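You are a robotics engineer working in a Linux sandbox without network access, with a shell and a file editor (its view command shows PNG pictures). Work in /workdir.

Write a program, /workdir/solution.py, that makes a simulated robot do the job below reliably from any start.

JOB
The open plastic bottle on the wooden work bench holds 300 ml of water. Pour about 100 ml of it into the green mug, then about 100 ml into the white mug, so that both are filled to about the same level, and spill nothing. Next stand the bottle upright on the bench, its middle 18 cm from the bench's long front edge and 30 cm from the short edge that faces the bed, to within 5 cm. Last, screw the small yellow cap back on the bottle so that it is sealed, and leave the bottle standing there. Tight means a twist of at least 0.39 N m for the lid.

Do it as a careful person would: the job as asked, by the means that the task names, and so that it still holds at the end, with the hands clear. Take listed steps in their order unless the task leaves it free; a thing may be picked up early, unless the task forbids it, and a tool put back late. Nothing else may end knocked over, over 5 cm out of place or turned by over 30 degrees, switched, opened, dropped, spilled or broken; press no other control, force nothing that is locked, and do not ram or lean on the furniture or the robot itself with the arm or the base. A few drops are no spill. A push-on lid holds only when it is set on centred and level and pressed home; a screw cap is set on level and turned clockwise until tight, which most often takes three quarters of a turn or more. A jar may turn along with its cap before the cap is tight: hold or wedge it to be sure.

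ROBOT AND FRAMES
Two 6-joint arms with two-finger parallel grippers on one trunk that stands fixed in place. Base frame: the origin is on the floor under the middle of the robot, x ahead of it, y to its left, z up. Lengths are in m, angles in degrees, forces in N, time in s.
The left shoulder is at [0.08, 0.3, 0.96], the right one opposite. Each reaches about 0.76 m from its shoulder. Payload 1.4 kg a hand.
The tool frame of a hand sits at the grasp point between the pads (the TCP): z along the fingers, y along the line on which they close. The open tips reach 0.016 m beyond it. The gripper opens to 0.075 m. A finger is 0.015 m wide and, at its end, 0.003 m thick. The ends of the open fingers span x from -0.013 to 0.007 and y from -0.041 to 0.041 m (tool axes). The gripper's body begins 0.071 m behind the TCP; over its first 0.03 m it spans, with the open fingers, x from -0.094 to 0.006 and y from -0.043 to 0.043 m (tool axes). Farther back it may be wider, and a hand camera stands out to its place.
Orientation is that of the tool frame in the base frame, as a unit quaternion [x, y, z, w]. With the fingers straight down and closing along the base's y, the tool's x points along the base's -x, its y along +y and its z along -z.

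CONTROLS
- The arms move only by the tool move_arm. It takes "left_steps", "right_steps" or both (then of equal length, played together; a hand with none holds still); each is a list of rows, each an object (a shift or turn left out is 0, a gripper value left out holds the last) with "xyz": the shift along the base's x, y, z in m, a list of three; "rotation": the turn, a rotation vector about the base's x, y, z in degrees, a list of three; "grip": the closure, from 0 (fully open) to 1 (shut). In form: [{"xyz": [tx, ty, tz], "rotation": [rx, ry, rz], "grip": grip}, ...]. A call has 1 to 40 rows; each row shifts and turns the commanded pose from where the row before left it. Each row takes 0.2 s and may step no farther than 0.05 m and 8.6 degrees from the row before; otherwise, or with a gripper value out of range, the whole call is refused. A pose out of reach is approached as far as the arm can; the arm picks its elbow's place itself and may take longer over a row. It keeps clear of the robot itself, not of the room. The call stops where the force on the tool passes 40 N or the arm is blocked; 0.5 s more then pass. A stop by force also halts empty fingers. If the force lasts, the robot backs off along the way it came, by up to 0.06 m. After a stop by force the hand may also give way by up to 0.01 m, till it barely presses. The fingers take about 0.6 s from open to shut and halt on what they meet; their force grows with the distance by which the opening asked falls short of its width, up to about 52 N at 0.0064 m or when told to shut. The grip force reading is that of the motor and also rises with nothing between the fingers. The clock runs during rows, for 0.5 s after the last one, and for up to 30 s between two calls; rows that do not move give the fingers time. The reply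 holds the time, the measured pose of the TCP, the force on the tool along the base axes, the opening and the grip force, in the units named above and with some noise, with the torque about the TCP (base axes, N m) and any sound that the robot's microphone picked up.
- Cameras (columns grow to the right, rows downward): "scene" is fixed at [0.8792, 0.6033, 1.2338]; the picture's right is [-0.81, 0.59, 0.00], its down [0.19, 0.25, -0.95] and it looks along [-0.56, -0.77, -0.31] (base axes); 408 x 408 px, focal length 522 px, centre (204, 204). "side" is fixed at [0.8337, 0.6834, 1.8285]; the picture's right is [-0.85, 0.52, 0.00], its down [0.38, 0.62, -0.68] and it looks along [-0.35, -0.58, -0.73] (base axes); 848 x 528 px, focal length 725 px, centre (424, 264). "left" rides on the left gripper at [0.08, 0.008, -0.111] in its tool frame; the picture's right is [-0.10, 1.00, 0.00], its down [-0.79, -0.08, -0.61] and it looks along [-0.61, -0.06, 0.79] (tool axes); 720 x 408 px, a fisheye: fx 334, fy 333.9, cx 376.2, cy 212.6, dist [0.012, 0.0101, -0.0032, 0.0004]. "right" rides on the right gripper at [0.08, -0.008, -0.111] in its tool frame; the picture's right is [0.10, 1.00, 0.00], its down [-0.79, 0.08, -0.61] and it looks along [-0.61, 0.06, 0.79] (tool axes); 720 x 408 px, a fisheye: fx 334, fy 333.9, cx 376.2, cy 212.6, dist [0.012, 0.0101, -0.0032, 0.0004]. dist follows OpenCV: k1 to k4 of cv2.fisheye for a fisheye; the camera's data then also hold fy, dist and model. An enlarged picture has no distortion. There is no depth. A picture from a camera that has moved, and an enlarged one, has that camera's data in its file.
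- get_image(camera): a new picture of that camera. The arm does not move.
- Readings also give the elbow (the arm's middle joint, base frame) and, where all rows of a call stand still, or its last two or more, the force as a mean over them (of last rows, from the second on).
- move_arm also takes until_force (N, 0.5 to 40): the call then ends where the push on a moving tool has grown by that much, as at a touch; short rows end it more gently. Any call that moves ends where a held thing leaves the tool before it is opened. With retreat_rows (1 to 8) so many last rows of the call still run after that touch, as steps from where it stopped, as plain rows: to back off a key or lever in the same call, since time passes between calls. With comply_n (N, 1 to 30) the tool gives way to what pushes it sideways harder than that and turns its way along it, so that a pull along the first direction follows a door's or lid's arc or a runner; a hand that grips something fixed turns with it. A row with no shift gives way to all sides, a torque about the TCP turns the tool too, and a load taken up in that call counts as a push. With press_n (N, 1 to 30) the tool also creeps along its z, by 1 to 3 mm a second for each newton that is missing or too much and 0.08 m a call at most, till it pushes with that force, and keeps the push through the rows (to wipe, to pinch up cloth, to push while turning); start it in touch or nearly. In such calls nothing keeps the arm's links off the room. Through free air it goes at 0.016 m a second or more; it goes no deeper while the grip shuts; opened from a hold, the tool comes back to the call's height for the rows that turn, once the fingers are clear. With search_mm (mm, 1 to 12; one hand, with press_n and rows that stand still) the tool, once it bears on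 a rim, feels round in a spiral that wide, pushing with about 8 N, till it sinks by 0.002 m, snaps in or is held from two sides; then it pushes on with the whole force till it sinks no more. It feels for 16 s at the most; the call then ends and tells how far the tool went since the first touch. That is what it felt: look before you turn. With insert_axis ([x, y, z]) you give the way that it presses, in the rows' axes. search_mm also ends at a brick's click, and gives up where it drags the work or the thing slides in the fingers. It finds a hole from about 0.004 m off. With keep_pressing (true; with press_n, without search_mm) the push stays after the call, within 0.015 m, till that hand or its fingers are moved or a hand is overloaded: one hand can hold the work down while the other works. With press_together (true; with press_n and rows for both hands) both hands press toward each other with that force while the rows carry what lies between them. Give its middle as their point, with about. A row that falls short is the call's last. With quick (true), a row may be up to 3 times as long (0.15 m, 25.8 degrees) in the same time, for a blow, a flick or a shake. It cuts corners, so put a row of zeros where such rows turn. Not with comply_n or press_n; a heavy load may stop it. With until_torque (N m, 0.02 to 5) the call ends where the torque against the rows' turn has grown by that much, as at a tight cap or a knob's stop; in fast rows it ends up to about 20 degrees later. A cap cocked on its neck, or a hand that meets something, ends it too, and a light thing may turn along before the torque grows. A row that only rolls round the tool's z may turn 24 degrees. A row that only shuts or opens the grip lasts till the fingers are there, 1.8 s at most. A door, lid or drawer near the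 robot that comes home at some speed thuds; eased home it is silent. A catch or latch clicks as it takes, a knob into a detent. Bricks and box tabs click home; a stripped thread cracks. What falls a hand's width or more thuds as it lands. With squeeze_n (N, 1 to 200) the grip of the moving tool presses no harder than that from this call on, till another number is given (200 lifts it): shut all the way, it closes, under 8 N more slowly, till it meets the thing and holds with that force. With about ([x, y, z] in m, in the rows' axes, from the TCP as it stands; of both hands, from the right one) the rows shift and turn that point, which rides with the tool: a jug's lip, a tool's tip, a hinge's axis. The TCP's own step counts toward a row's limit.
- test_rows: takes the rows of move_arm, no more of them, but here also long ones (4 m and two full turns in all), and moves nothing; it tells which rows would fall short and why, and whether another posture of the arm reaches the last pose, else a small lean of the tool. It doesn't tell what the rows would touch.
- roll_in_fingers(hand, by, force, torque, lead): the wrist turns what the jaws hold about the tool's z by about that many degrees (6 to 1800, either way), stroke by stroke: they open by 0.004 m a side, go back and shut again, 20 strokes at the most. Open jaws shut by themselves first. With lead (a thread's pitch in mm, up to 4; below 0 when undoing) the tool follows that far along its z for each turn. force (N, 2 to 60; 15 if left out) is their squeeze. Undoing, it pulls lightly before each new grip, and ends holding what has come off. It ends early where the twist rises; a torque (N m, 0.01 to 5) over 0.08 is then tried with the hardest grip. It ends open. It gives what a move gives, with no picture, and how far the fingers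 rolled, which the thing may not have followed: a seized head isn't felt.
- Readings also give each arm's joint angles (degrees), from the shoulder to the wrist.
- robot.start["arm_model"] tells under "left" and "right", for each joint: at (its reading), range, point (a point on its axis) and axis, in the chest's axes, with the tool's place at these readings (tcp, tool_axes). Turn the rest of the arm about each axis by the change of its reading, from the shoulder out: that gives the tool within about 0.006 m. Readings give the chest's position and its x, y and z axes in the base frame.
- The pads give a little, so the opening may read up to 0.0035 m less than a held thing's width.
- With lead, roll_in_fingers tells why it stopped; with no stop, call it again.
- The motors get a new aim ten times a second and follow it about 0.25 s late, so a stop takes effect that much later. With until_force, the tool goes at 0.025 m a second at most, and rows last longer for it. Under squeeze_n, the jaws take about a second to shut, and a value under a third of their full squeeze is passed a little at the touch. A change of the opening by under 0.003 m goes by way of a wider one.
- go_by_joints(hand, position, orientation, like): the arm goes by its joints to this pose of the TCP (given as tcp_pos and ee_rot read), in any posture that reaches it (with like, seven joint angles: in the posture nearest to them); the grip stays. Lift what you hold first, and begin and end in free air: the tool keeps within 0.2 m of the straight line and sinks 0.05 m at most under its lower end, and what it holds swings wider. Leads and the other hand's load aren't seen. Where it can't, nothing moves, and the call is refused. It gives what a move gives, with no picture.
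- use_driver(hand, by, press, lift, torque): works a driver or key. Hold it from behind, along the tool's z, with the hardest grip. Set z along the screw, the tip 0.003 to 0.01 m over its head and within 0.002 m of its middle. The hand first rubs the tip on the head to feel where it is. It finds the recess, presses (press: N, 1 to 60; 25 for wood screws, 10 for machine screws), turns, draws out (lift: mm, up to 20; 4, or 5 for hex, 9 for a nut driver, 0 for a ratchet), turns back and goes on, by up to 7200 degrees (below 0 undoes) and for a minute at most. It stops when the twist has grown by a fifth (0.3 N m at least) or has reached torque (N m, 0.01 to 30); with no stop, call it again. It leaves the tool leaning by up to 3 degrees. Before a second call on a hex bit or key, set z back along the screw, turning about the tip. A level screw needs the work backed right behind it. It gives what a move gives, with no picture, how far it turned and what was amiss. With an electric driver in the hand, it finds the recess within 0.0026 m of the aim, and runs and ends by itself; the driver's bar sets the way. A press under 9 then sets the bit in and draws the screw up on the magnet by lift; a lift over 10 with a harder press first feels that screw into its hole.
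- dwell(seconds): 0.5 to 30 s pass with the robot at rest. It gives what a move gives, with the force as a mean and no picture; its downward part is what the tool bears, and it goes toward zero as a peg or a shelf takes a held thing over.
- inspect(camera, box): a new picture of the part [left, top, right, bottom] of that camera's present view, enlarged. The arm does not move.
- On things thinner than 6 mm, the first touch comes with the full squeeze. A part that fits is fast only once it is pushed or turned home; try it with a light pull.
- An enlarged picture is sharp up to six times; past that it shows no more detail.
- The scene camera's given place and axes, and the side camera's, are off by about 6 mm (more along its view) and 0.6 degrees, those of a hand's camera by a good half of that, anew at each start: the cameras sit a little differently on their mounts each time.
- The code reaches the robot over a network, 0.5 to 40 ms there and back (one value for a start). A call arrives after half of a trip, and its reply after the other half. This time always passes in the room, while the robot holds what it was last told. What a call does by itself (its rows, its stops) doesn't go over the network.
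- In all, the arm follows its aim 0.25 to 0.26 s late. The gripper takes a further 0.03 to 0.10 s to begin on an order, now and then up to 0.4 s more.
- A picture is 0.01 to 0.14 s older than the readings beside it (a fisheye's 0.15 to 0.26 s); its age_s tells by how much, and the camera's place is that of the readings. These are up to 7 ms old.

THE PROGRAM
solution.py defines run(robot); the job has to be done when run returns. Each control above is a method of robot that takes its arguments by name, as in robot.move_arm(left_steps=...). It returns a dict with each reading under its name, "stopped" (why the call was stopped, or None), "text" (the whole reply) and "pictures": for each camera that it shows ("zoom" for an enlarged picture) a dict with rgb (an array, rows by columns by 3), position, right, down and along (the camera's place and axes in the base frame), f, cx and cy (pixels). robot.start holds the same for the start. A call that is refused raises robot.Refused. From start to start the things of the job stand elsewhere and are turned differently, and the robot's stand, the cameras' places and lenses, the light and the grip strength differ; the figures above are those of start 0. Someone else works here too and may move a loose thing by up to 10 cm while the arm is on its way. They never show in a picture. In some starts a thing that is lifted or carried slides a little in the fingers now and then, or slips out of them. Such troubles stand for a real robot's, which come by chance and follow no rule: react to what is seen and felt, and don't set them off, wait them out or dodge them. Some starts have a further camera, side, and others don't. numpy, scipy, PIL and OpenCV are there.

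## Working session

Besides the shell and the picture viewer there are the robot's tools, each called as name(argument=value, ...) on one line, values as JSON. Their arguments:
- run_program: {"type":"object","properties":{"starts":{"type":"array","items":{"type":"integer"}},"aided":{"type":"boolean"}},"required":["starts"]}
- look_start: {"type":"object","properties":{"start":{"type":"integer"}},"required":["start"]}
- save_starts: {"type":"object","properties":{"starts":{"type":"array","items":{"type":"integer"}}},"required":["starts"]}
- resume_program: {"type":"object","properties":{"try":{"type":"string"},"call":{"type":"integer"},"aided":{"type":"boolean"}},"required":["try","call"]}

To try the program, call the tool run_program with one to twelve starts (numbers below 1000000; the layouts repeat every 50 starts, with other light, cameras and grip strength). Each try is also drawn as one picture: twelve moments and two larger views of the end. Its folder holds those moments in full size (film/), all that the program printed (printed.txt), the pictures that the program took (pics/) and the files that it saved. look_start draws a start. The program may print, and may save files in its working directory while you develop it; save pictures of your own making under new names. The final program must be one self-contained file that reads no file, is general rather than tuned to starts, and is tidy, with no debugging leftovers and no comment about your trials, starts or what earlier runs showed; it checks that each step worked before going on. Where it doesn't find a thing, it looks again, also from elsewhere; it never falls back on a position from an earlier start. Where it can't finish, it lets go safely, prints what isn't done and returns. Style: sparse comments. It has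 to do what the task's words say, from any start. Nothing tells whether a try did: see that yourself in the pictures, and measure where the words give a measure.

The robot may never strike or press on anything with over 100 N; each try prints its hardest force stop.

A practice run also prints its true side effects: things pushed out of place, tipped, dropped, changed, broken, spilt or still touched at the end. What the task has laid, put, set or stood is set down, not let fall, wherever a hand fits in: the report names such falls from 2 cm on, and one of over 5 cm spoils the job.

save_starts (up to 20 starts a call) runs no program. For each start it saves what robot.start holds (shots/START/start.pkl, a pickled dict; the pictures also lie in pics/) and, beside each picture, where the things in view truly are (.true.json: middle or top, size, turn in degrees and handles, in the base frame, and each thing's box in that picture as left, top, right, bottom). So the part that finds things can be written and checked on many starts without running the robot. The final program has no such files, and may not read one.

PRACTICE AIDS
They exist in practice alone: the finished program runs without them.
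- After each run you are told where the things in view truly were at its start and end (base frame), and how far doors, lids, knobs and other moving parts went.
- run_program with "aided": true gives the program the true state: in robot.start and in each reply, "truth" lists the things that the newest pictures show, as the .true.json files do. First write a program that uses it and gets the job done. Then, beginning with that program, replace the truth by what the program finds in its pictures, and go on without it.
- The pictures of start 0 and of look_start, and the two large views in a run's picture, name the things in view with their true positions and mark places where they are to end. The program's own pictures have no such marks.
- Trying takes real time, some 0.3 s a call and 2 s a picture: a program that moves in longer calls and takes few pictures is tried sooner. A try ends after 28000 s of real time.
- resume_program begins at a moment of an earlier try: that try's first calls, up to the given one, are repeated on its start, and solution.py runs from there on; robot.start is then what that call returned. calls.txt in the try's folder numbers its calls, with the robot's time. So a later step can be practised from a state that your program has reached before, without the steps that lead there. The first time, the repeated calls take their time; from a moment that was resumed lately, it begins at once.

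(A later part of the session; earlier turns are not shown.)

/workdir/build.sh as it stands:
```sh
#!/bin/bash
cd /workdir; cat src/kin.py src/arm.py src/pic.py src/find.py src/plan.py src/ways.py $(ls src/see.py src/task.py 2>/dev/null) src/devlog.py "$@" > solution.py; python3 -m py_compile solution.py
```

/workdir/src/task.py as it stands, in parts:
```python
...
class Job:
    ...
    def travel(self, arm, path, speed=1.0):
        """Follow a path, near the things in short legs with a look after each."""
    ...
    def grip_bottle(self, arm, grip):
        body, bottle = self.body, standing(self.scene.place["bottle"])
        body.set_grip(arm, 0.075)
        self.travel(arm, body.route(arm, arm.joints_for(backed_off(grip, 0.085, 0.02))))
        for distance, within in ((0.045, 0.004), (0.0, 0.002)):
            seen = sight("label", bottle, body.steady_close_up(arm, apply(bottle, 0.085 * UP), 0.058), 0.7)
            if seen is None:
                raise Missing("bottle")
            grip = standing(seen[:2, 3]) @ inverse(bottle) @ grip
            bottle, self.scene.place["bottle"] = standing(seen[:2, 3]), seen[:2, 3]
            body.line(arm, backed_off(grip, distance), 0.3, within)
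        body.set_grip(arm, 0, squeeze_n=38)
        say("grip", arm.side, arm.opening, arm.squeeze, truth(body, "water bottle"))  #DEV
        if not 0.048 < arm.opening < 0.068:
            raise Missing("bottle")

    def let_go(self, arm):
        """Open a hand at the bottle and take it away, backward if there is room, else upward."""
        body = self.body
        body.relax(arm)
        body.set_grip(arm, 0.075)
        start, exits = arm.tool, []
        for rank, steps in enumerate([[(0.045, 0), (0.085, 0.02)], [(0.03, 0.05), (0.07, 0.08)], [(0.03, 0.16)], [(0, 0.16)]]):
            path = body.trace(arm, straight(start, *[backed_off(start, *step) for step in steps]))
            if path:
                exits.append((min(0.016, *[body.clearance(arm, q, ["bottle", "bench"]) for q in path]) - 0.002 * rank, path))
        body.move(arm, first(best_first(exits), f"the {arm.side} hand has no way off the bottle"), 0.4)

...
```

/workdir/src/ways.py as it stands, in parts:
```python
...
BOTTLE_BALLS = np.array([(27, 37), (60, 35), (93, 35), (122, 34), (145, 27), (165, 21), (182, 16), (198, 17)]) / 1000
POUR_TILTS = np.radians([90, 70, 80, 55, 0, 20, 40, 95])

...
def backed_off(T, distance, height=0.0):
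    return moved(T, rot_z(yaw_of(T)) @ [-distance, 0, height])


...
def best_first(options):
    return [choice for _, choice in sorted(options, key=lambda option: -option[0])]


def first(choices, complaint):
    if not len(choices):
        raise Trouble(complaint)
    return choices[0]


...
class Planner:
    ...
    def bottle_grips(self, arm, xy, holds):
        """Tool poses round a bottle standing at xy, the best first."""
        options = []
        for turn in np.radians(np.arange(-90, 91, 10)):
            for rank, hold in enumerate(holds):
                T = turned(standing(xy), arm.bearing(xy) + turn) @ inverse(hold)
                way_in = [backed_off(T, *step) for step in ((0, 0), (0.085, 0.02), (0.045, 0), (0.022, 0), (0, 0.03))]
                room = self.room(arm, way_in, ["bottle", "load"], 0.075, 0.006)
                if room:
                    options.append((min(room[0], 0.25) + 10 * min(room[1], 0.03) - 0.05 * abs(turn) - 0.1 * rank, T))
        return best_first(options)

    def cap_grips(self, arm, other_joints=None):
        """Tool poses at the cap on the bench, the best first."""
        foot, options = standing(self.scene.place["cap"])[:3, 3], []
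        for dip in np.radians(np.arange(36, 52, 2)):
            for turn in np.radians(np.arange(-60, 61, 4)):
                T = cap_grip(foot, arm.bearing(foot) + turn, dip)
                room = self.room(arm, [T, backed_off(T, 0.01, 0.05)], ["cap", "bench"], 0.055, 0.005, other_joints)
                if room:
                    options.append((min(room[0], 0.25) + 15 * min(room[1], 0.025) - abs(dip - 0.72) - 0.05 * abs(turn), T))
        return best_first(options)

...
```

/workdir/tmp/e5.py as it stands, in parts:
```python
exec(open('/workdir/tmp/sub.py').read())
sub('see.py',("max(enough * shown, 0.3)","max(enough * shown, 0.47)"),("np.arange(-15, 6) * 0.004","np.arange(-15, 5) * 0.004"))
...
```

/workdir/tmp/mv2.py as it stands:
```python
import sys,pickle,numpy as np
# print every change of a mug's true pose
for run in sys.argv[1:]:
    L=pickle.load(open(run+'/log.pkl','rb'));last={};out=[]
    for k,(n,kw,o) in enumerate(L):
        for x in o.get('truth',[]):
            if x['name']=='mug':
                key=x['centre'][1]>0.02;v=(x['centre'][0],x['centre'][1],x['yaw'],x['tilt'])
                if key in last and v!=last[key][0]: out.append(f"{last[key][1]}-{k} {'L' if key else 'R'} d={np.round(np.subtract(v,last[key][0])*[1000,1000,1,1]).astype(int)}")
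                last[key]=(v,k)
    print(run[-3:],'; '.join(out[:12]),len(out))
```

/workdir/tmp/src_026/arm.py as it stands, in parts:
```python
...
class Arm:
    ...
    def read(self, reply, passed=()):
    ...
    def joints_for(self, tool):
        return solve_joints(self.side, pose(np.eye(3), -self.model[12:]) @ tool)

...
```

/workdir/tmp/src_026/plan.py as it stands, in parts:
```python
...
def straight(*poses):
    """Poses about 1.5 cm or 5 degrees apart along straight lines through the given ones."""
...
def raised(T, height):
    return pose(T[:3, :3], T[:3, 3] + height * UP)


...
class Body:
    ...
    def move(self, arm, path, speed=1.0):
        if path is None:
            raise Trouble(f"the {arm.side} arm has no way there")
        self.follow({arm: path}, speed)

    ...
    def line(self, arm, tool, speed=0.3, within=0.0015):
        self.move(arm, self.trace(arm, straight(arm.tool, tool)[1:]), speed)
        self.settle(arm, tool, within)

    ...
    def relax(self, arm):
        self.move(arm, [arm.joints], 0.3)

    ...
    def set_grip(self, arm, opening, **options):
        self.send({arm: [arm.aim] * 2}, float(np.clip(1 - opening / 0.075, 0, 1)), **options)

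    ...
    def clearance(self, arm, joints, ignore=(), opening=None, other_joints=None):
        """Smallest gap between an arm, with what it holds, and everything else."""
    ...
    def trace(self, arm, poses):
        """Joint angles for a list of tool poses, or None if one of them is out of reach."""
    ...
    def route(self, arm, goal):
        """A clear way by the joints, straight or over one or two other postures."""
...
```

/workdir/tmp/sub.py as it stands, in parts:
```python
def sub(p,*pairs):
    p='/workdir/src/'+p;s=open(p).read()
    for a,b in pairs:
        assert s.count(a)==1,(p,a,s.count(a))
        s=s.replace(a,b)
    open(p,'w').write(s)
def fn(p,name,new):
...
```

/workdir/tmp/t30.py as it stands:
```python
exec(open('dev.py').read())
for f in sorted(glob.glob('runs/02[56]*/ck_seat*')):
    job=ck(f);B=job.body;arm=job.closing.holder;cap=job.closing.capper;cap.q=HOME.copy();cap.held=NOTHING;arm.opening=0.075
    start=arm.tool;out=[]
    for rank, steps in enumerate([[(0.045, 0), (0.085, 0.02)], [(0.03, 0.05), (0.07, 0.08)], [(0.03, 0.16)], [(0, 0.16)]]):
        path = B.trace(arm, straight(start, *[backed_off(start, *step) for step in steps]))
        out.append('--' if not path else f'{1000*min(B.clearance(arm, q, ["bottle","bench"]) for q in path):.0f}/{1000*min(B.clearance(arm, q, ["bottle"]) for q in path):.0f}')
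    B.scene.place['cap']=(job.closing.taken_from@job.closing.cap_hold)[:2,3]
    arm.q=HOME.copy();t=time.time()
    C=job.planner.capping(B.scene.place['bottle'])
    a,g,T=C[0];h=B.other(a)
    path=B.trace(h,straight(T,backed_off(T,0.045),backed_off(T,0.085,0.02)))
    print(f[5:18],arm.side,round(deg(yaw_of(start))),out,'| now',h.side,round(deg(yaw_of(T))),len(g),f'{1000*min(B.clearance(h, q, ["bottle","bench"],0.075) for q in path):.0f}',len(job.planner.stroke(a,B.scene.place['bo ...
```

```bash
cd /workdir && python3 - <<'EOF'
exec(open('/workdir/tmp/sub.py').read())
sub('ways.py',('''POUR_TILTS = ''','''# Ways for an open hand to come off the bottle, each a list of places (back, up); the first two also lead onto it.
WAYS_OFF = [[(0.045, 0), (0.085, 0.02)], [(0.035, 0.035), (0.085, 0.05)], [(0.03, 0.05), (0.07, 0.08)], [(0.03, 0.16)], [(0, 0.16)]]
POUR_TILTS = '''),
('''                way_in = [backed_off(T, *step) for step in ((0, 0), (0.085, 0.02), (0.045, 0), (0.022, 0), (0, 0.03))]
                room = self.room(arm, way_in, ["bottle", "load"], 0.075, 0.006)
''','''                poses = [T, raised(T, 0.03)] + [backed_off(T, *place) for place in WAYS_OFF[0]]
                room = self.room(arm, poses, ["bottle", "load"], 0.075, 0.006)
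'''),
('''    def cap_grips(self''','''    def way_off(self, arm, grip, ways):
        """The lowest of some ways off the bottle that leaves room to spare, and its path."""
        options = []
        for rank, way in enumerate(ways):
            path = self.body.trace(arm, straight(grip, *[backed_off(grip, *place) for place in way]))
            if path:
                gap = min(self.body.clearance(arm, joints, ["bottle", "bench"]) for joints in path)
                options.append((min(gap, 0.02) - 0.003 * rank, (way, path)))
        return first(best_first(options), f"the {arm.side} hand has no way to or from the bottle")

    def cap_grips(self'''))
fn('task.py','let_go','''
    def let_go(self, arm):
        self.body.relax(arm)
        self.body.set_grip(arm, 0.075)
        self.body.move(arm, self.planner.way_off(arm, arm.tool, WAYS_OFF)[1], 0.4)
''')
sub('task.py',('''        self.travel(arm, body.route(arm, arm.joints_for(backed_off(grip, 0.085, 0.02))))
        for distance, within in ((0.045, 0.004), (0.0, 0.002)):
''','''        way, path = self.planner.way_off(arm, grip, WAYS_OFF[:2])
        self.travel(arm, body.route(arm, path[-1]))
        for place, within in ((way[0], 0.004), ((0, 0), 0.002)):
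'''),('body.line(arm, backed_off(grip, distance), 0.3, within)','body.line(arm, backed_off(grip, *place), 0.3, within)'))
s=open('tmp/t30.py').read()
s=s.replace("[[(0.045, 0), (0.085, 0.02)], [(0.03, 0.05), (0.07, 0.08)], [(0.03, 0.16)], [(0, 0.16)]]","WAYS_OFF").replace("path=B.trace(h,straight(T,backed_off(T,0.045),backed_off(T,0.085,0.02)))","h.opening=0.075;way,path=job.planner.way_off(h,T,WAYS_OFF[:2])").replace("len(g),","len(g),way[0],")
open('tmp/t30.py','w').write(s)
EOF
python3 tmp/t30.py
```

```text
025_start201/ right 43 ['8/8', '30/30', '30/30', '30/30', '31/30'] | now right 43 118 (0.035, 0.035) 30 13 1.7
025_start209/ right 48 ['24/24', '44/28', '53/28', '58/28', '58/28'] | now right 49 31 (0.045, 0) 24 12 0.4
025_start212/ right 42 ['30/28', '50/28', '66/28', '67/28', '67/28'] | now right 42 135 (0.045, 0) 31 13 0.9
025_start213/ right 44 ['16/16', '43/28', '43/28', '43/28', '43/28'] | now right 44 103 (0.035, 0.035) 44 13 0.9
025_start214/ right 41 ['28/28', '45/29', '49/29', '50/29', '50/29'] | now right 41 175 (0.045, 0) 27 15 2.4
025_start215/ right 43 ['29/28', '29/28', '29/28', '29/28', '29/28'] | now right 43 27 (0.045, 0) 29 13 0.3
025_start216/ right 55 ['10/10', '16/16', '18/18', '18/18', '18/18'] | now right 46 171 (0.045, 0) 22 18 1.0
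025_start217/ right 36 ['49/28', '72/28', '93/28', '95/28', '95/28'] | now right 36 167 (0.045, 0) 49 13 0.5
025_start218/ left -40 ['31/29', '59/29', '66/29', '66/29', '66/29'] | now left -41 34 (0.045, 0) 30 15 1.1
025_start220/ right 42 ['14/14', '32/27', '32/27', '32/27', '32/27'] | now right 42 75 (0.035, 0.035) 33 14 1.7
025_start222/ right 42 ['19/19', '19/19', '19/19', '19/19', '19/19'] | now right 42 145 (0.045, 0) 20 14 1.7
025_start248/ right 41 ['27/27', '52/28', '53/28', '53/28', '54/28'] | now right 41 161 (0.045, 0) 28 14 0.9
026_start218/ right 41 ['22/22', '38/28', '42/28', '44/28', '44/28'] | now left -50 56 (0.045, 0) 41 18 1.2
026_start223/ right 47 ['53/28', '65/28', '66/28', '73/28', '76/28'] | now right 47 131 (0.045, 0) 53 15 1.1
026_start225/ right 43 ['14/14', '26/26', '26/26', '26/26', '26/26'] | now right 44 100 (0.035, 0.035) 24 13 1.1
026_start226/ right 40 ['-1/-1', '15/15', '18/18', '19/19', '19/19'] | now right 30 178 (0.035, 0.035) 21 12 3.5
026_start227/ right 41 ['57/28', '79/28', '96/28', '97/28', '97/28'] | now right 42 160 (0.045, 0) 59 15 1.2
026_start228/ right 33 ['14/14', '14/14', '14/14', '14/14', '14/14'] | now right 34 58 (0.045, 0) 14 9 0.8
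026_start230/ right 89 ['4/4', '27/27', '27/27', '27/27', '27/27'] | now right 89 10 (0.035, 0.035) 26 17 0.6
026_start231/ right 46 ['4/4', '20/20', '23/23', '24/24', '24/24'] | now right 36 130 (0.045, 0) 18 12 1.2
026_start232/ right 30 ['17/17', '19/19', '19/19', '19/19', '19/19'] | now right 30 180 (0.045, 0) 16 13 2.0
026_start233/ right 36 ['45/29', '60/29', '64/29', '67/29', '67/29'] | now right 37 145 (0.045, 0) 45 14 0.7
026_start235/ right -12 ['12/12', '12/12', '12/12', '12/12', '12/12'] | now right -13 73 (0.045, 0) 13 7 0.8
026_start237/ left -95 ['50/30', '52/30', '55/30', '71/30', '76/30'] | now left -95 51 (0.045, 0) 47 27 1.5
```

```bash
cd /workdir && ./build.sh && cp -r src tmp/src_027
```

```text
(no output)
```

run_program(starts=[230,226,238,239,240,241,242,243,244,246,247,249], aided=true)

```text
start 230: the program ran to its end; ended at 480 s after 419 calls; force stops 0; side effects: none; picture: runs/027_start230/film.png
truly, at the start (base frame, m): water bottle middle [0.542, -0.155, 0.866], turned -15.0 degrees; mug middle [0.531, 0.071, 0.807], turned -144.0 degrees; mug middle [0.418, -0.219, 0.807], turned -103.0 degrees; front of the bench top [0.46, 0.4, 0.76], turned -90.0 degrees; purple sleep mask middle [0.701, 0.23, 0.763], its own corners [[0.669, 0.305, 0.763], [0.641, 0.174, 0.763], [0.728, 0.158, 0.763], [0.755, 0.285, 0.763]], 91% lying open; purple sleep mask middle [0.696, 0.5, 0.763], its own corners [[0.64, 0.56, 0.763], [0.659, 0.428, 0.763], [0.746, 0.441, 0.763], [0.728, 0.57, 0.763]], 91% lying open; lid middle [0.69, 0.03, 0.766], turned -90.0 degrees
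truly, at the end (base frame, m): water bottle middle [0.514, -0.051, 0.866], turned 43.0 degrees; mug middle [0.531, 0.071, 0.807], turned -144.0 degrees; mug middle [0.418, -0.219, 0.807], turned -103.0 degrees; front of the bench top [0.46, 0.4, 0.76], turned -90.0 degrees; lid middle [0.514, -0.051, 0.97], turned 18.0 degrees
truly, parts that move: upper mask drawer slides from 0 (shut) to 170 (open) mm: 0 at the start, 0 to 0 on the way, 0 at the end; lower mask drawer slides from 0 (shut) to 170 (open) mm: 0 at the start, 0 to 0 on the way, 0 at the end; right bench drawer slides from 0 (shut) to 390 (open) mm: 0 at the start, 0 to 0 on the way, 0 at the end
The green mug holds about 101 ml, going by its waterline.
The white mug holds about 102 ml, going by its waterline.
Trouble: the cap does not show where it was.
The cap is tight, at a twist of about 0.73 N m.
The bottle stands 0.3 cm from its place.

start 226: the program ran to its end; ended at 435 s after 387 calls; force stops 0; side effects: none; picture: runs/027_start226/film.png
truly, at the start (base frame, m): water bottle middle [0.468, 0.083, 0.866], turned 75.0 degrees; mug middle [0.369, 0.174, 0.807], turned 87.0 degrees; mug middle [0.399, -0.161, 0.807], turned -112.0 degrees; front of the bench top [0.36, 0.45, 0.76], turned -90.0 degrees; purple sleep mask middle [0.601, 0.28, 0.763], its own corners [[0.569, 0.355, 0.763], [0.541, 0.224, 0.763], [0.628, 0.208, 0.763], [0.655, 0.335, 0.763]], 91% lying open; right bench drawer middle [0.478, 0.229, 0.646], slid to 0.0 (shut 0.0, open 0.39); lid middle [0.59, 0.08, 0.766], turned -90.0 degrees; purple sleep mask middle [0.596, 0.55, 0.763], its own corners [[0.54, 0.61, 0.763], [0.559, 0.478, 0.763], [0.646, 0.491, 0.763], [0.628, 0.62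, 0.763]], 91% lying open; blue sleep mask middle [0.748, 0.217, 0.768], its own corners [[0.797, 0.219, 0.763], [0.797, 0.219, 0.768], [0.712, 0.24, 0.768], [0.712, 0.241, 0.763]], 46% lying open
truly, at the end (base frame, m): water bottle middle [0.413, -0.005, 0.866], turned 10.0 degrees; mug middle [0.369, 0.174, 0.807], turned 87.0 degrees; mug middle [0.399, -0.161, 0.807], turned -112.0 degrees; front of the bench top [0.36, 0.45, 0.76], turned -90.0 degrees; lid middle [0.413, -0.005, 0.97], turned -30.0 degrees; purple sleep mask middle [0.601, 0.28, 0.763], its own corners [[0.569, 0.355, 0.763], [0.541, 0.224, 0.763], [0.628, 0.208, 0.763], [0.655, 0.335, 0.763]], 91% lying open
truly, parts that move: right bench drawer slides from 0 (shut) to 390 (open) mm: 0 at the start, 0 to 0 on the way, 0 at the end; upper mask drawer slides from 0 (shut) to 170 (open) mm: 0 at the start, 0 to 0 on the way, 0 at the end; lower mask drawer slides from 0 (shut) to 170 (open) mm: 0 at the start, 0 to 0 on the way, 0 at the end
The green mug holds about 102 ml, going by its waterline.
The white mug holds about 108 ml, going by its waterline.
The cap is tight, at a twist of about 0.76 N m.
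The bottle stands 0.8 cm from its place.

start 238: the program ran to its end; ended at 445 s after 373 calls; force stops 0; side effects: none; picture: runs/027_start238/film.png
truly, at the start (base frame, m): water bottle middle [0.475, 0.105, 0.866], turned -60.0 degrees; mug middle [0.501, 0.242, 0.807], turned 25.0 degrees; mug middle [0.447, -0.128, 0.807], turned 113.0 degrees; front of the bench top [0.41, 0.45, 0.76], turned -90.0 degrees; purple sleep mask middle [0.651, 0.28, 0.763], its own corners [[0.619, 0.355, 0.763], [0.591, 0.224, 0.763], [0.678, 0.208, 0.763], [0.705, 0.335, 0.763]], 91% lying open; lid middle [0.64, 0.08, 0.766], turned -90.0 degrees; purple sleep mask middle [0.646, 0.55, 0.763], its own corners [[0.59, 0.61, 0.763], [0.609, 0.478, 0.763], [0.696, 0.491, 0.763], [0.678, 0.62, 0.763]], 91% lying open; blue sleep mask middle [0.798, 0.217, 0.768], its own corners [[0.847, 0.219, 0.763], [0.847, 0.219, 0.768], [0.762, 0.24, 0.768], [0.762, 0.241, 0.763]], 46% lying open
truly, at the end (base frame, m): water bottle middle [0.466, -0.002, 0.866], turned -96.0 degrees; mug middle [0.501, 0.242, 0.807], turned 25.0 degrees; mug middle [0.474, -0.209, 0.807], turned 111.0 degrees; front of the bench top [0.41, 0.45, 0.76], turned -90.0 degrees; lid middle [0.466, -0.002, 0.97], turned -59.0 degrees
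truly, parts that move: right bench drawer slides from 0 (shut) to 390 (open) mm: 0 at the start, 0 to 0 on the way, 0 at the end; upper mask drawer slides from 0 (shut) to 170 (open) mm: 0 at the start, 0 to 0 on the way, 0 at the end; lower mask drawer slides from 0 (shut) to 170 (open) mm: 0 at the start, 0 to 0 on the way, 0 at the end
The green mug holds about 102 ml, going by its waterline.
Trouble: the white mug does not show where it was.
The white mug holds about 106 ml, going by its waterline.
The cap is tight, at a twist of about 0.70 N m.
The bottle stands 0.6 cm from its place.

start 239: the program ran to its end; ended at 467 s after 428 calls; force stops 0; side effects: none; picture: runs/027_start239/film.png
truly, at the start (base frame, m): water bottle middle [0.485, 0.096, 0.866], turned -9.0 degrees; mug middle [0.453, 0.264, 0.807], turned -41.0 degrees; mug middle [0.424, -0.055, 0.807], turned 14.0 degrees; front of the bench top [0.36, 0.5, 0.76], turned -90.0 degrees; purple sleep mask middle [0.601, 0.33, 0.763], its own corners [[0.569, 0.405, 0.763], [0.541, 0.274, 0.763], [0.628, 0.258, 0.763], [0.655, 0.385, 0.763]], 91% lying open; right bench drawer middle [0.478, 0.279, 0.646], slid to 0.0 (shut 0.0, open 0.39); lid middle [0.59, 0.13, 0.766], turned -90.0 degrees; blue sleep mask middle [0.748, 0.267, 0.768], its own corners [[0.797, 0.269, 0.763], [0.797, 0.269, 0.768], [0.712, 0.29, 0.768], [0.712, 0.291, 0.763]], 46% lying open; purple sleep mask middle [0.596, 0.6, 0.763], its own corners [[0.54, 0.66, 0.763], [0.559, 0.528, 0.763], [0.646, 0.541, 0.763], [0.628, 0.67, 0.763]], 91% lying open
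truly, at the end (base frame, m): water bottle middle [0.414, 0.047, 0.866], turned -70.0 degrees; mug middle [0.453, 0.264, 0.807], turned -41.0 degrees; mug middle [0.424, -0.055, 0.807], turned 14.0 degrees; front of the bench top [0.36, 0.5, 0.76], turned -90.0 degrees; lid middle [0.414, 0.047, 0.97], turned -2.0 degrees; purple sleep mask middle [0.601, 0.33, 0.763], its own corners [[0.569, 0.405, 0.763], [0.541, 0.274, 0.763], [0.628, 0.258, 0.763], [0.655, 0.385, 0.763]], 91% lying open
truly, parts that move: right bench drawer slides from 0 (shut) to 390 (open) mm: 0 at the start, 0 to 0 on the way, 0 at the end; upper mask drawer slides from 0 (shut) to 170 (open) mm: 0 at the start, 0 to 0 on the way, 0 at the end; lower mask drawer slides from 0 (shut) to 170 (open) mm: 0 at the start, 0 to 0 on the way, 0 at the end
The green mug holds about 98 ml, going by its waterline.
The white mug holds about 99 ml, going by its waterline.
Trouble: the green mug does not show where it was.
The cap is tight, at a twist of about 0.71 N m.
The bottle stands 0.8 cm from its place.

start 240: the program ran to its end; ended at 402 s after 374 calls; force stops 0; side effects: none; picture: runs/027_start240/film.png
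truly, at the start (base frame, m): water bottle middle [0.526, -0.029, 0.866], turned -147.0 degrees; mug middle [0.429, 0.278, 0.807], turned 46.0 degrees; mug middle [0.561, -0.158, 0.807], turned -130.0 degrees; front of the bench top [0.46, 0.5, 0.76], turned -90.0 degrees; purple sleep mask middle [0.701, 0.33, 0.763], its own corners [[0.669, 0.405, 0.763], [0.641, 0.274, 0.763], [0.728, 0.258, 0.763], [0.755, 0.385, 0.763]], 91% lying open; lid middle [0.69, 0.13, 0.766], turned -90.0 degrees; purple sleep mask middle [0.696, 0.6, 0.763], its own corners [[0.64, 0.66, 0.763], [0.659, 0.528, 0.763], [0.746, 0.541, 0.763], [0.728, 0.67, 0.763]], 91% lying open
truly, at the end (base frame, m): water bottle middle [0.513, 0.049, 0.866], turned -130.0 degrees; mug middle [0.429, 0.278, 0.807], turned 46.0 degrees; mug middle [0.561, -0.158, 0.807], turned -129.0 degrees; front of the bench top [0.46, 0.5, 0.76], turned -90.0 degrees; lid middle [0.513, 0.049, 0.97], turned -35.0 degrees
truly, parts that move: right bench drawer slides from 0 (shut) to 390 (open) mm: 0 at the start, 0 to 0 on the way, 0 at the end; upper mask drawer slides from 0 (shut) to 170 (open) mm: 0 at the start, 0 to 0 on the way, 0 at the end; lower mask drawer slides from 0 (shut) to 170 (open) mm: 0 at the start, 0 to 0 on the way, 0 at the end
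The green mug holds about 97 ml, going by its waterline.
The white mug holds about 95 ml, going by its waterline.
The cap is tight, at a twist of about 0.74 N m.
The bottle stands 0.4 cm from its place.

start 241: the program ran to its end; ended at 492 s after 438 calls; force stops 0; side effects: none; picture: runs/027_start241/film.png
truly, at the start (base frame, m): water bottle middle [0.502, -0.081, 0.866], turned -81.0 degrees; mug middle [0.489, 0.137, 0.807], turned 71.0 degrees; mug middle [0.434, -0.227, 0.807], turned -143.0 degrees; front of the bench top [0.41, 0.45, 0.76], turned -90.0 degrees; purple sleep mask middle [0.651, 0.28, 0.763], its own corners [[0.619, 0.355, 0.763], [0.591, 0.224, 0.763], [0.678, 0.208, 0.763], [0.705, 0.335, 0.763]], 91% lying open; right bench drawer middle [0.528, 0.229, 0.646], slid to 0.0 (shut 0.0, open 0.39); lid middle [0.64, 0.08, 0.766], turned -90.0 degrees; purple sleep mask middle [0.646, 0.55, 0.763], its own corners [[0.59, 0.61, 0.763], [0.609, 0.478, 0.763], [0.696, 0.491, 0.763], [0.678, 0.62, 0.763]], 91% lying open; blue sleep mask middle [0.798, 0.217, 0.768], its own corners [[0.847, 0.219, 0.763], [0.847, 0.219, 0.768], [0.762, 0.24, 0.768], [0.762, 0.241, 0.763]], 46% lying open
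truly, at the end (base frame, m): water bottle middle [0.468, 0.001, 0.866], turned -74.0 degrees; mug middle [0.489, 0.137, 0.807], turned 71.0 degrees; mug middle [0.434, -0.227, 0.807], turned -143.0 degrees; front of the bench top [0.41, 0.45, 0.76], turned -90.0 degrees; lid middle [0.468, 0.001, 0.97], turned 4.0 degrees
truly, parts that move: right bench drawer slides from 0 (shut) to 390 (open) mm: 0 at the start, 0 to 0 on the way, 0 at the end; upper mask drawer slides from 0 (shut) to 170 (open) mm: 0 at the start, 0 to 0 on the way, 0 at the end; lower mask drawer slides from 0 (shut) to 170 (open) mm: 0 at the start, 0 to 0 on the way, 0 at the end
Trouble: the bottle has slipped in the fingers.
The green mug holds about 99 ml, going by its waterline.
The white mug holds about 104 ml, going by its waterline.
The cap is tight, at a twist of about 0.69 N m.
The bottle stands 0.6 cm from its place.

start 242: the program ran to its end; ended at 410 s after 370 calls; force stops 0; side effects: none; picture: runs/027_start242/film.png
truly, at the start (base frame, m): water bottle middle [0.587, -0.048, 0.866], turned 99.0 degrees; mug middle [0.486, 0.137, 0.807], turned 10.0 degrees; mug middle [0.572, -0.186, 0.807], turned -104.0 degrees; front of the bench top [0.46, 0.45, 0.76], turned -90.0 degrees; purple sleep mask middle [0.701, 0.28, 0.763], its own corners [[0.669, 0.355, 0.763], [0.641, 0.224, 0.763], [0.728, 0.208, 0.763], [0.755, 0.335, 0.763]], 91% lying open; lid middle [0.69, 0.08, 0.766], turned -90.0 degrees; purple sleep mask middle [0.696, 0.55, 0.763], its own corners [[0.64, 0.61, 0.763], [0.659, 0.478, 0.763], [0.746, 0.491, 0.763], [0.728, 0.62, 0.763]], 91% lying open
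truly, at the end (base frame, m): water bottle middle [0.511, 0.002, 0.866], turned 143.0 degrees; mug middle [0.486, 0.137, 0.807], turned 10.0 degrees; mug middle [0.572, -0.186, 0.807], turned -104.0 degrees; front of the bench top [0.46, 0.45, 0.76], turned -90.0 degrees; lid middle [0.511, 0.002, 0.97], turned -3.0 degrees
truly, parts that move: right bench drawer slides from 0 (shut) to 390 (open) mm: 0 at the start, 0 to 0 on the way, 0 at the end; upper mask drawer slides from 0 (shut) to 170 (open) mm: 0 at the start, 0 to 0 on the way, 0 at the end; lower mask drawer slides from 0 (shut) to 170 (open) mm: 0 at the start, 0 to 0 on the way, 0 at the end
Trouble: the white mug does not show where it was.
The green mug holds about 98 ml, going by its waterline.
The white mug holds about 95 ml, going by its waterline.
The cap is tight, at a twist of about 0.72 N m.
The bottle stands 0.2 cm from its place.

start 243: the program ran to its end; ended at 438 s after 383 calls; force stops 0; side effects: none; picture: runs/027_start243/film.png
truly, at the start (base frame, m): water bottle middle [0.493, -0.101, 0.866], turned 5.0 degrees; mug middle [0.402, 0.183, 0.807], turned 108.0 degrees; mug middle [0.439, -0.216, 0.807], turned -137.0 degrees; front of the bench top [0.41, 0.45, 0.76], turned -90.0 degrees; purple sleep mask middle [0.651, 0.28, 0.763], its own corners [[0.619, 0.355, 0.763], [0.591, 0.224, 0.763], [0.678, 0.208, 0.763], [0.705, 0.335, 0.763]], 91% lying open; lid middle [0.64, 0.08, 0.766], turned -90.0 degrees; purple sleep mask middle [0.646, 0.55, 0.763], its own corners [[0.59, 0.61, 0.763], [0.609, 0.478, 0.763], [0.696, 0.491, 0.763], [0.678, 0.62, 0.763]], 91% lying open; blue sleep mask middle [0.798, 0.217, 0.768], its own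 corners [[0.847, 0.219, 0.763], [0.847, 0.219, 0.768], [0.762, 0.24, 0.768], [0.762, 0.241, 0.763]], 46% lying open
truly, at the end (base frame, m): water bottle middle [0.465, -0.001, 0.866], turned 54.0 degrees; mug middle [0.402, 0.183, 0.807], turned 108.0 degrees; mug middle [0.439, -0.216, 0.807], turned -137.0 degrees; front of the bench top [0.41, 0.45, 0.76], turned -90.0 degrees; lid middle [0.465, -0.001, 0.97], turned -43.0 degrees
truly, parts that move: right bench drawer slides from 0 (shut) to 390 (open) mm: 0 at the start, 0 to 0 on the way, 0 at the end; upper mask drawer slides from 0 (shut) to 170 (open) mm: 0 at the start, 0 to 0 on the way, 0 at the end; lower mask drawer slides from 0 (shut) to 170 (open) mm: 0 at the start, 0 to 0 on the way, 0 at the end
The green mug holds about 105 ml, going by its waterline.
The white mug holds about 110 ml, going by its waterline.
The cap is tight, at a twist of about 0.70 N m.
The bottle stands 0.5 cm from its place.

start 244: the program ran to its end; ended at 495 s after 473 calls; force stops 0; side effects: none; picture: runs/027_start244/film.png
truly, at the start (base frame, m): water bottle middle [0.511, 0.029, 0.866], turned -33.0 degrees; mug middle [0.46, 0.262, 0.807], turned -151.0 degrees; mug middle [0.583, -0.254, 0.807], turned -42.0 degrees; front of the bench top [0.46, 0.4, 0.76], turned -90.0 degrees; purple sleep mask middle [0.701, 0.23, 0.763], its own corners [[0.669, 0.305, 0.763], [0.641, 0.174, 0.763], [0.728, 0.158, 0.763], [0.755, 0.285, 0.763]], 91% lying open; purple sleep mask middle [0.696, 0.5, 0.763], its own corners [[0.64, 0.56, 0.763], [0.659, 0.428, 0.763], [0.746, 0.441, 0.763], [0.728, 0.57, 0.763]], 91% lying open; lid middle [0.69, 0.03, 0.766], turned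 -90.0 degrees
truly, at the end (base frame, m): water bottle middle [0.511, -0.054, 0.866], turned -56.0 degrees; mug middle [0.46, 0.262, 0.807], turned -150.0 degrees; mug middle [0.583, -0.254, 0.807], turned -41.0 degrees; front of the bench top [0.46, 0.4, 0.76], turned -90.0 degrees; lid middle [0.511, -0.054, 0.97], turned -36.0 degrees
truly, parts that move: right bench drawer slides from 0 (shut) to 390 (open) mm: 0 at the start, 0 to 0 on the way, 0 at the end; upper mask drawer slides from 0 (shut) to 170 (open) mm: 0 at the start, 0 to 0 on the way, 0 at the end; lower mask drawer slides from 0 (shut) to 170 (open) mm: 0 at the start, 0 to 0 on the way, 0 at the end
The green mug holds about 102 ml, going by its waterline.
The white mug holds about 99 ml, going by its waterline.
The cap is tight, at a twist of about 0.70 N m.
The bottle stands 0.6 cm from its place.

start 246: the program ran to its end; ended at 651 s after 543 calls; force stops 0; side effects: none; picture: runs/027_start246/film.png
truly, at the start (base frame, m): water bottle middle [0.524, 0.07, 0.866], turned 63.0 degrees; mug middle [0.416, 0.151, 0.807], turned -83.0 degrees; mug middle [0.395, -0.198, 0.807], turned 103.0 degrees; front of the bench top [0.41, 0.4, 0.76], turned -90.0 degrees; purple sleep mask middle [0.651, 0.23, 0.763], its own corners [[0.619, 0.305, 0.763], [0.591, 0.174, 0.763], [0.678, 0.158, 0.763], [0.705, 0.285, 0.763]], 91% lying open; purple sleep mask middle [0.646, 0.5, 0.763], its own corners [[0.59, 0.56, 0.763], [0.609, 0.428, 0.763], [0.696, 0.441, 0.763], [0.678, 0.57, 0.763]], 91% lying open; lid middle [0.64, 0.03, 0.766], turned -90.0 degrees; blue sleep mask middle [0.798, 0.167, 0.768], its own corners [[0.847, 0.169, 0.763], [0.847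, 0.169, 0.768], [0.762, 0.19, 0.768], [0.762, 0.191, 0.763]], 46% lying open
truly, at the end (base frame, m): water bottle middle [0.467, -0.047, 0.866], turned -35.0 degrees; mug middle [0.416, 0.151, 0.807], turned -83.0 degrees; mug middle [0.395, -0.198, 0.807], turned 103.0 degrees; front of the bench top [0.41, 0.4, 0.76], turned -90.0 degrees; lid middle [0.467, -0.047, 0.97], turned -12.0 degrees
truly, parts that move: upper mask drawer slides from 0 (shut) to 170 (open) mm: 0 at the start, 0 to 0 on the way, 0 at the end; lower mask drawer slides from 0 (shut) to 170 (open) mm: 0 at the start, 0 to 0 on the way, 0 at the end
The green mug holds about 103 ml, going by its waterline.
The white mug holds about 102 ml, going by its waterline.
Trouble: the cap does not go onto the neck.
The cap is tight, at a twist of about 0.71 N m.
The bottle stands 0.5 cm from its place.

start 247: the program ran to its end; ended at 430 s after 421 calls; force stops 0; side effects: none; picture: runs/027_start247/film.png
truly, at the start (base frame, m): water bottle middle [0.494, 0.098, 0.866], turned 92.0 degrees; mug middle [0.478, 0.303, 0.807], turned 63.0 degrees; mug middle [0.402, -0.213, 0.807], turned 126.0 degrees; front of the bench top [0.41, 0.45, 0.76], turned -90.0 degrees; purple sleep mask middle [0.651, 0.28, 0.763], its own corners [[0.619, 0.355, 0.763], [0.591, 0.224, 0.763], [0.678, 0.208, 0.763], [0.705, 0.335, 0.763]], 91% lying open; lid middle [0.64, 0.08, 0.766], turned -90.0 degrees; purple sleep mask middle [0.646, 0.55, 0.763], its own corners [[0.59, 0.61, 0.763], [0.609, 0.478, 0.763], [0.696, 0.491, 0.763], [0.678, 0.62, 0.763]], 91% lying open; blue sleep mask middle [0.798, 0.217, 0.768], its own corners [[0.847, 0.219, 0.763], [0.847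, 0.219, 0.768], [0.762, 0.24, 0.768], [0.762, 0.241, 0.763]], 46% lying open
truly, at the end (base frame, m): water bottle middle [0.463, 0.006, 0.866], turned 73.0 degrees; mug middle [0.478, 0.303, 0.807], turned 63.0 degrees; mug middle [0.402, -0.213, 0.807], turned 126.0 degrees; front of the bench top [0.41, 0.45, 0.76], turned -90.0 degrees; lid middle [0.463, 0.006, 0.97], turned -40.0 degrees
truly, parts that move: right bench drawer slides from 0 (shut) to 390 (open) mm: 0 at the start, 0 to 0 on the way, 0 at the end; upper mask drawer slides from 0 (shut) to 170 (open) mm: 0 at the start, 0 to 0 on the way, 0 at the end; lower mask drawer slides from 0 (shut) to 170 (open) mm: 0 at the start, 0 to 0 on the way, 0 at the end
The green mug holds about 104 ml, going by its waterline.
The white mug holds about 103 ml, going by its waterline.
The cap is tight, at a twist of about 0.71 N m.
The bottle stands 0.6 cm from its place.

start 249: the program ran to its end; ended at 425 s after 393 calls; force stops 0; side effects: none; picture: runs/027_start249/film.png
truly, at the start (base frame, m): water bottle middle [0.51, -0.112, 0.866], turned 51.0 degrees; mug middle [0.446, 0.232, 0.807], turned 178.0 degrees; mug middle [0.471, -0.274, 0.807], turned 13.0 degrees; front of the bench top [0.41, 0.4, 0.76], turned -90.0 degrees; purple sleep mask middle [0.651, 0.23, 0.763], its own corners [[0.619, 0.305, 0.763], [0.591, 0.174, 0.763], [0.678, 0.158, 0.763], [0.705, 0.285, 0.763]], 91% lying open; purple sleep mask middle [0.646, 0.5, 0.763], its own corners [[0.59, 0.56, 0.763], [0.609, 0.428, 0.763], [0.696, 0.441, 0.763], [0.678, 0.57, 0.763]], 91% lying open; lid middle [0.64, 0.03, 0.766], turned -90.0 degrees; blue sleep mask middle [0.798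, 0.167, 0.768], its own corners [[0.847, 0.169, 0.763], [0.847, 0.169, 0.768], [0.762, 0.19, 0.768], [0.762, 0.191, 0.763]], 46% lying open
truly, at the end (base frame, m): water bottle middle [0.466, -0.049, 0.866], turned 68.0 degrees; mug middle [0.446, 0.232, 0.807], turned 178.0 degrees; mug middle [0.471, -0.274, 0.807], turned 14.0 degrees; front of the bench top [0.41, 0.4, 0.76], turned -90.0 degrees; lid middle [0.466, -0.049, 0.97], turned -30.0 degrees
truly, parts that move: upper mask drawer slides from 0 (shut) to 170 (open) mm: 0 at the start, 0 to 0 on the way, 0 at the end; lower mask drawer slides from 0 (shut) to 170 (open) mm: 0 at the start, 0 to 0 on the way, 0 at the end
The green mug holds about 95 ml, going by its waterline.
The white mug holds about 97 ml, going by its waterline.
The cap is tight, at a twist of about 0.68 N m.
The bottle stands 0.6 cm from its place.
```

```bash
cd /workdir; grep -n "seat\|hover\|press\|^cap\|descend\|TROUBLE\|sight ring\|sight cap" runs/027_start246/say.txt | cut -c1-190 | head -70
```

```text
4:cap [0.6361 0.027 ] 0.5855
97:  sight cap [0.6374 0.0282 0.76  ] [0.6413 0.027  0.7617] 0.725 1.0 1
98:descend [-0.2484 -0.2949  0.3172  2.6299  0.7815 -3.5933] [-25.8423  70.4909 -37.8052  13.5982   3.5892   3.5972]
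99:cap left 0.0305 [0.0082 0.     0.012 ] 42.0 <[0.641, 0.032, 0.767] 0 -90>
100:  sight ring [ 0.4689 -0.0492  0.76  ] [ 0.4705 -0.0521  0.7631] 0.7344 1.0 1
101:  sight cap [ 0.4717 -0.0505  0.9892] [ 0.4718 -0.0504  0.9884] 0.5 0.6625 5
102:  sight ring [ 0.4703 -0.0519  0.7632] [ 0.4708 -0.0526  0.7626] 0.7656 1.0 1
103:hover [ 0.4712 -0.0521  0.9784] <[0.472, -0.053, 0.98] 0 -105> <[0.466, -0.048, 0.866] 0 -26>
104:press [ 0.4724 -0.053   0.9788] <[0.473, -0.054, 0.98] 1 -105> <[0.466, -0.048, 0.866] 0 -26>
105:  sight ring [ 0.4707 -0.0525  0.7627] [ 0.4716 -0.0513  0.7635] 0.625 1.0 1
106:seat 0.0 -0.0021 [ 0.4724 -0.0521  0.9786] <[0.472, -0.055, 0.979] 0 -105> <[0.466, -0.048, 0.866] 0 -26>
107:  sight ring [ 0.4707 -0.0525  0.7627] [ 0.4708 -0.0512  0.7635] 0.8281 1.0 1
108:  sight cap [ 0.4743 -0.0553  0.9876] [ 0.4829 -0.0633  0.9842] 0.425 0.725 21
109:  sight ring [ 0.4709 -0.0513  0.7635] [ 0.4693 -0.0496  0.7647] 0.75 1.0 1
110:hover [ 0.4726 -0.052   0.9804] <[0.473, -0.053, 0.98] 1 -105> <[0.466, -0.048, 0.866] 0 -26>
111:press [ 0.4717 -0.0512  0.9782] <[0.472, -0.053, 0.979] 1 -105> <[0.466, -0.048, 0.866] 0 -26>
112:  sight ring [ 0.4696 -0.05    0.7645] [ 0.4722 -0.0508  0.7635] 0.6562 1.0 1
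113:seat 0.003 -0.0009 [ 0.472  -0.0518  0.9782] <[0.472, -0.055, 0.979] 1 -105> <[0.466, -0.048, 0.866] 0 -26>
114:  sight cap [ 0.4693 -0.0498  0.9887] [ 0.4783 -0.0586  0.9848] 0.4375 0.725 21
115:  sight ring [ 0.4696 -0.05    0.7645] [ 0.472  -0.0512  0.7627] 0.7812 1.0 1
116:  sight cap [ 0.4689 -0.0495  0.9857] [ 0.477  -0.0572  0.9822] 0.4125 0.7125 21
117:  sight ring [ 0.4716 -0.0508  0.763 ] [ 0.4706 -0.0499  0.7637] 0.6875 1.0 1
118:hover [ 0.468  -0.0478  0.9789] <[0.468, -0.049, 0.98] 1 -105> <[0.466, -0.048, 0.866] 0 -26>
119:press [ 0.4679 -0.0478  0.9782] <[0.468, -0.05, 0.979] 0 -105> <[0.466, -0.048, 0.866] 0 -26>
120:  sight ring [ 0.4708 -0.0501  0.7636] [ 0.4723 -0.0504  0.7632] 0.6562 1.0 1
121:seat -0.003 -0.0015 [ 0.4682 -0.0472  0.9781] <[0.467, -0.05, 0.979] 1 -105> <[0.466, -0.048, 0.866] 0 -26>
122:  sight ring [ 0.4708 -0.0501  0.7636] [ 0.4716 -0.0497  0.7637] 0.8125 1.0 1
123:  sight cap [ 0.4723 -0.0495  0.9858] [ 0.4809 -0.058   0.9824] 0.4375 0.725 21
124:  sight ring [ 0.4716 -0.0496  0.7637] [ 0.4683 -0.048   0.765 ] 0.625 1.0 1
125:hover [ 0.4692 -0.0479  0.9804] <[0.469, -0.05, 0.982] 1 -105> <[0.466, -0.047, 0.866] 0 -26>
126:press [ 0.4676 -0.0463  0.9781] <[0.468, -0.049, 0.979] 1 -105> <[0.466, -0.047, 0.866] 0 -26>
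127:  sight ring [ 0.4688 -0.0485  0.7647] [ 0.4723 -0.0501  0.7637] 0.6562 1.0 1
128:seat 0.0 -0.0005 [ 0.4692 -0.0472  0.9782] <[0.468, -0.05, 0.979] 1 -105> <[0.466, -0.048, 0.866] 0 -27>
129:TROUBLE 368 409.0 the cap does not go onto the neck
134:  sight cap [0.6387 0.0273 0.76  ] [0.6414 0.0265 0.7616] 0.8 1.0 1
135:descend [-0.366  -0.2001  0.4936  2.0973 -0.1059 -2.927 ] [-25.9731  70.6934 -38.2888  14.0133   3.7078   3.3019]
136:cap left 0.0305 [0.0077 0.     0.0124] 42.0 <[0.639, 0.029, 0.767] 0 -91>
137:  sight ring [ 0.4672 -0.0497  0.76  ] [ 0.4709 -0.0511  0.7644] 0.7969 1.0 1
138:  sight cap [ 0.4702 -0.0508  0.9927] [ 0.4769 -0.0574  0.9889] 0.4125 0.7125 21
139:  sight ring [ 0.4708 -0.0509  0.7645] [ 0.4711 -0.0508  0.7637] 0.75 1.0 1
140:hover [ 0.4714 -0.0502  0.979 ] <[0.47, -0.051, 0.98] 1 -106> <[0.467, -0.049, 0.867] 0 -33>
141:press [ 0.4716 -0.0501  0.9785] <[0.47, -0.051, 0.979] 1 -106> <[0.467, -0.049, 0.867] 0 -33>
142:  sight ring [ 0.471  -0.0507  0.7638] [ 0.4707 -0.0494  0.7643] 0.625 1.0 1
143:seat 0.0 -0.0013 [ 0.4702 -0.0493  0.9783] <[0.468, -0.051, 0.979] 1 -105> <[0.467, -0.049, 0.866] 0 -33>
144:  sight cap [ 0.4696 -0.0498  0.9916] [ 0.4762 -0.0569  0.9874] 0.4125 0.7125 21
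145:  sight ring [ 0.471  -0.0507  0.7638] [ 0.4717 -0.0503  0.7641] 0.7188 1.0 1
146:  sight cap [ 0.4735 -0.0529  0.9889] [ 0.4805 -0.0598  0.9854] 0.425 0.7125 21
147:  sight ring [ 0.4717 -0.0503  0.7641] [ 0.4719 -0.0499  0.7644] 0.6875 1.0 1
148:hover [ 0.4748 -0.0508  0.9783] <[0.474, -0.051, 0.98] 1 -106> <[0.467, -0.048, 0.867] 0 -33>
149:press [ 0.4742 -0.0509  0.9786] <[0.473, -0.051, 0.979] 1 -106> <[0.467, -0.048, 0.866] 0 -33>
150:  sight ring [ 0.4719 -0.05    0.7644] [ 0.4713 -0.049   0.7643] 0.625 1.0 1
151:seat 0.003 -0.0015 [ 0.4742 -0.0521  0.9785] <[0.472, -0.054, 0.979] 1 -105> <[0.467, -0.048, 0.866] 0 -33>
152:  sight cap [ 0.4719 -0.0502  0.9906] [ 0.4783 -0.0566  0.9868] 0.3875 0.7 21
153:  sight ring [ 0.4719 -0.05    0.7644] [ 0.4716 -0.0497  0.7646] 0.7188 1.0 1
154:  sight cap [ 0.4676 -0.0488  0.9883] [ 0.4749 -0.0564  0.9842] 0.3875 0.725 21
155:  sight ring [ 0.4717 -0.0498  0.7646] [ 0.4708 -0.0499  0.7645] 0.7031 1.0 1
156:hover [ 0.4678 -0.0485  0.9805] <[0.466, -0.049, 0.982] 1 -106> <[0.467, -0.048, 0.867] 0 -33>
157:press [ 0.4668 -0.0471  0.9731] <[0.465, -0.048, 0.973] 0 -106> <[0.465, -0.047, 0.867] 0 -33>
158:  sight ring [ 0.4709 -0.05    0.7644] [ 0.4682 -0.0484  0.7652] 0.7812 1.0 1
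159:seat -0.003 0.005 [ 0.4671 -0.0472  0.9724] <[0.465, -0.049, 0.973] 1 -105> <[0.465, -0.048, 0.867] 1 -33>
160:  sight capped neck [ 0.4688 -0.0489  0.7644] [ 0.466  -0.0499  0.7667] 0.8021 1.0 1
170:  sight capped neck [ 0.4686 -0.0501  0.7662] [ 0.4661 -0.0513  0.7668] 0.7812 1.0 1
180:  sight capped neck [ 0.4681 -0.0514  0.7664] [ 0.4659 -0.0512  0.7668] 0.7708 1.0 1
190:  sight capped neck [ 0.4678 -0.0514  0.7664] [ 0.466  -0.0506  0.7666] 0.7604 1.0 1
```

```bash
cd /workdir && python3 tmp/w1.py runs/027* >/dev/null 2>&1; python3 tmp/w4.py 027; python3 tmp/mv2.py runs/027* | cut -c1-220; python3 tmp/near.py runs/027* | cut -c1-200; grep -h -B3 "TROUBLE" runs/027_start{239,242,230}/say.txt | cut -c1-200
```

```text
226  0
230  0
238 146-147 R d=[ 19 -57  -3   0]; 148-149 R d=[  8 -24   1   0] 2
239 106-107 L d=[0 0 1 0]; 117-118 L d=[ 0  0 -1  0] 2
240 169-170 R d=[0 0 1 0] 1
241  0
242  0
243  0
244 106-107 L d=[0 0 1 0]; 113-114 L d=[ 0  0 -1  0]; 115-116 L d=[0 0 1 0]; 268-269 R d=[0 0 1 0]; 271-272 R d=[ 0  0 -1  0]; 272-273 R d=[0 0 1 0] 6
246  0
247 107-108 L d=[0 0 1 0]; 108-109 L d=[ 0  0 -1  0] 2
249 184-185 R d=[0 0 1 0]; 186-187 R d=[ 0  0 -1  0]; 193-194 R d=[0 0 1 0]; 194-195 R d=[ 0  0 -1  0]; 197-198 R d=[0 0 1 0]; 199-200 R d=[ 0  0 -1  0]; 202-203 R d=[0 0 1 0]; 204-205 R d=[ 0  0 -1  0]; 205-206 R d=[0 0
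027_start226 ['62pour', '176pour', '239step3', '294seat'] 388  
027_start230 ['69pour', '187pour', '250step3', '330seat'] 420  
027_start238 ['66pour', '147pour', '160pour', '224step3', '286seat'] 374 218lw:4 
027_start239 ['77pour', '174pour', '242step3', '338seat'] 429  
027_start240 ['67pour', '149pour', '215step3', '274seat'] 375  
027_start241 ['98pour', '212pour', '280step3', '341seat'] 439  
027_start242 ['76pour', '154pour', '219step3', '272seat'] 371  
027_start243 ['63pour', '163pour', '226step3', '285seat'] 384  
027_start244 ['82pour', '235pour', '302step3', '362seat'] 474  
027_start246 ['64pour', '186pour', '249step3', '305seat', '422seat'] 544  
027_start247 ['81pour', '185pour', '252step3', '312seat'] 422 210lw:7 213lw:6 215lw:6 217lw:5 219lw:4 222lw:3 224lw:3 226lw:3 228lw:3 231lw:4 233lw:4 235lw:4 237lw:5 239lw:5 ...
027_start249 ['68pour', '157pour', '238step3', '305seat'] 394  
  sight label [0.4098 0.0481 0.76  ] [0.4104 0.0499 0.7615] 0.75 1.0 1
grip left 0.0587 31.0 <[0.412, 0.049, 0.867] 0 -69>
  alarm green mug [0.4341 0.2951] (0.58, 19)
TROUBLE 289 281.4 the green mug does not show where it was
--
cap [0.6875 0.0805] 0.7423
survey [0.4691 0.1332] [ 0.5761 -0.1696] [ 0.5863 -0.0498] [0.6883 0.0799] [0.5107 0.0004]
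  alarm white mug [ 0.653  -0.1093] (0.6, 98)
TROUBLE 39 59.9 the white mug does not show where it was
--
  review 268 2 (0.78, 0) (0.87, 1) (0.69, 4) (0.52, 1)
stood [ 0.5118 -0.0467] <[0.513, -0.047, 0.866] 0 44>
  alarm cap [0.6996 0.0461] (0.69, 22)
TROUBLE 281 299.3 the cap does not show where it was
```

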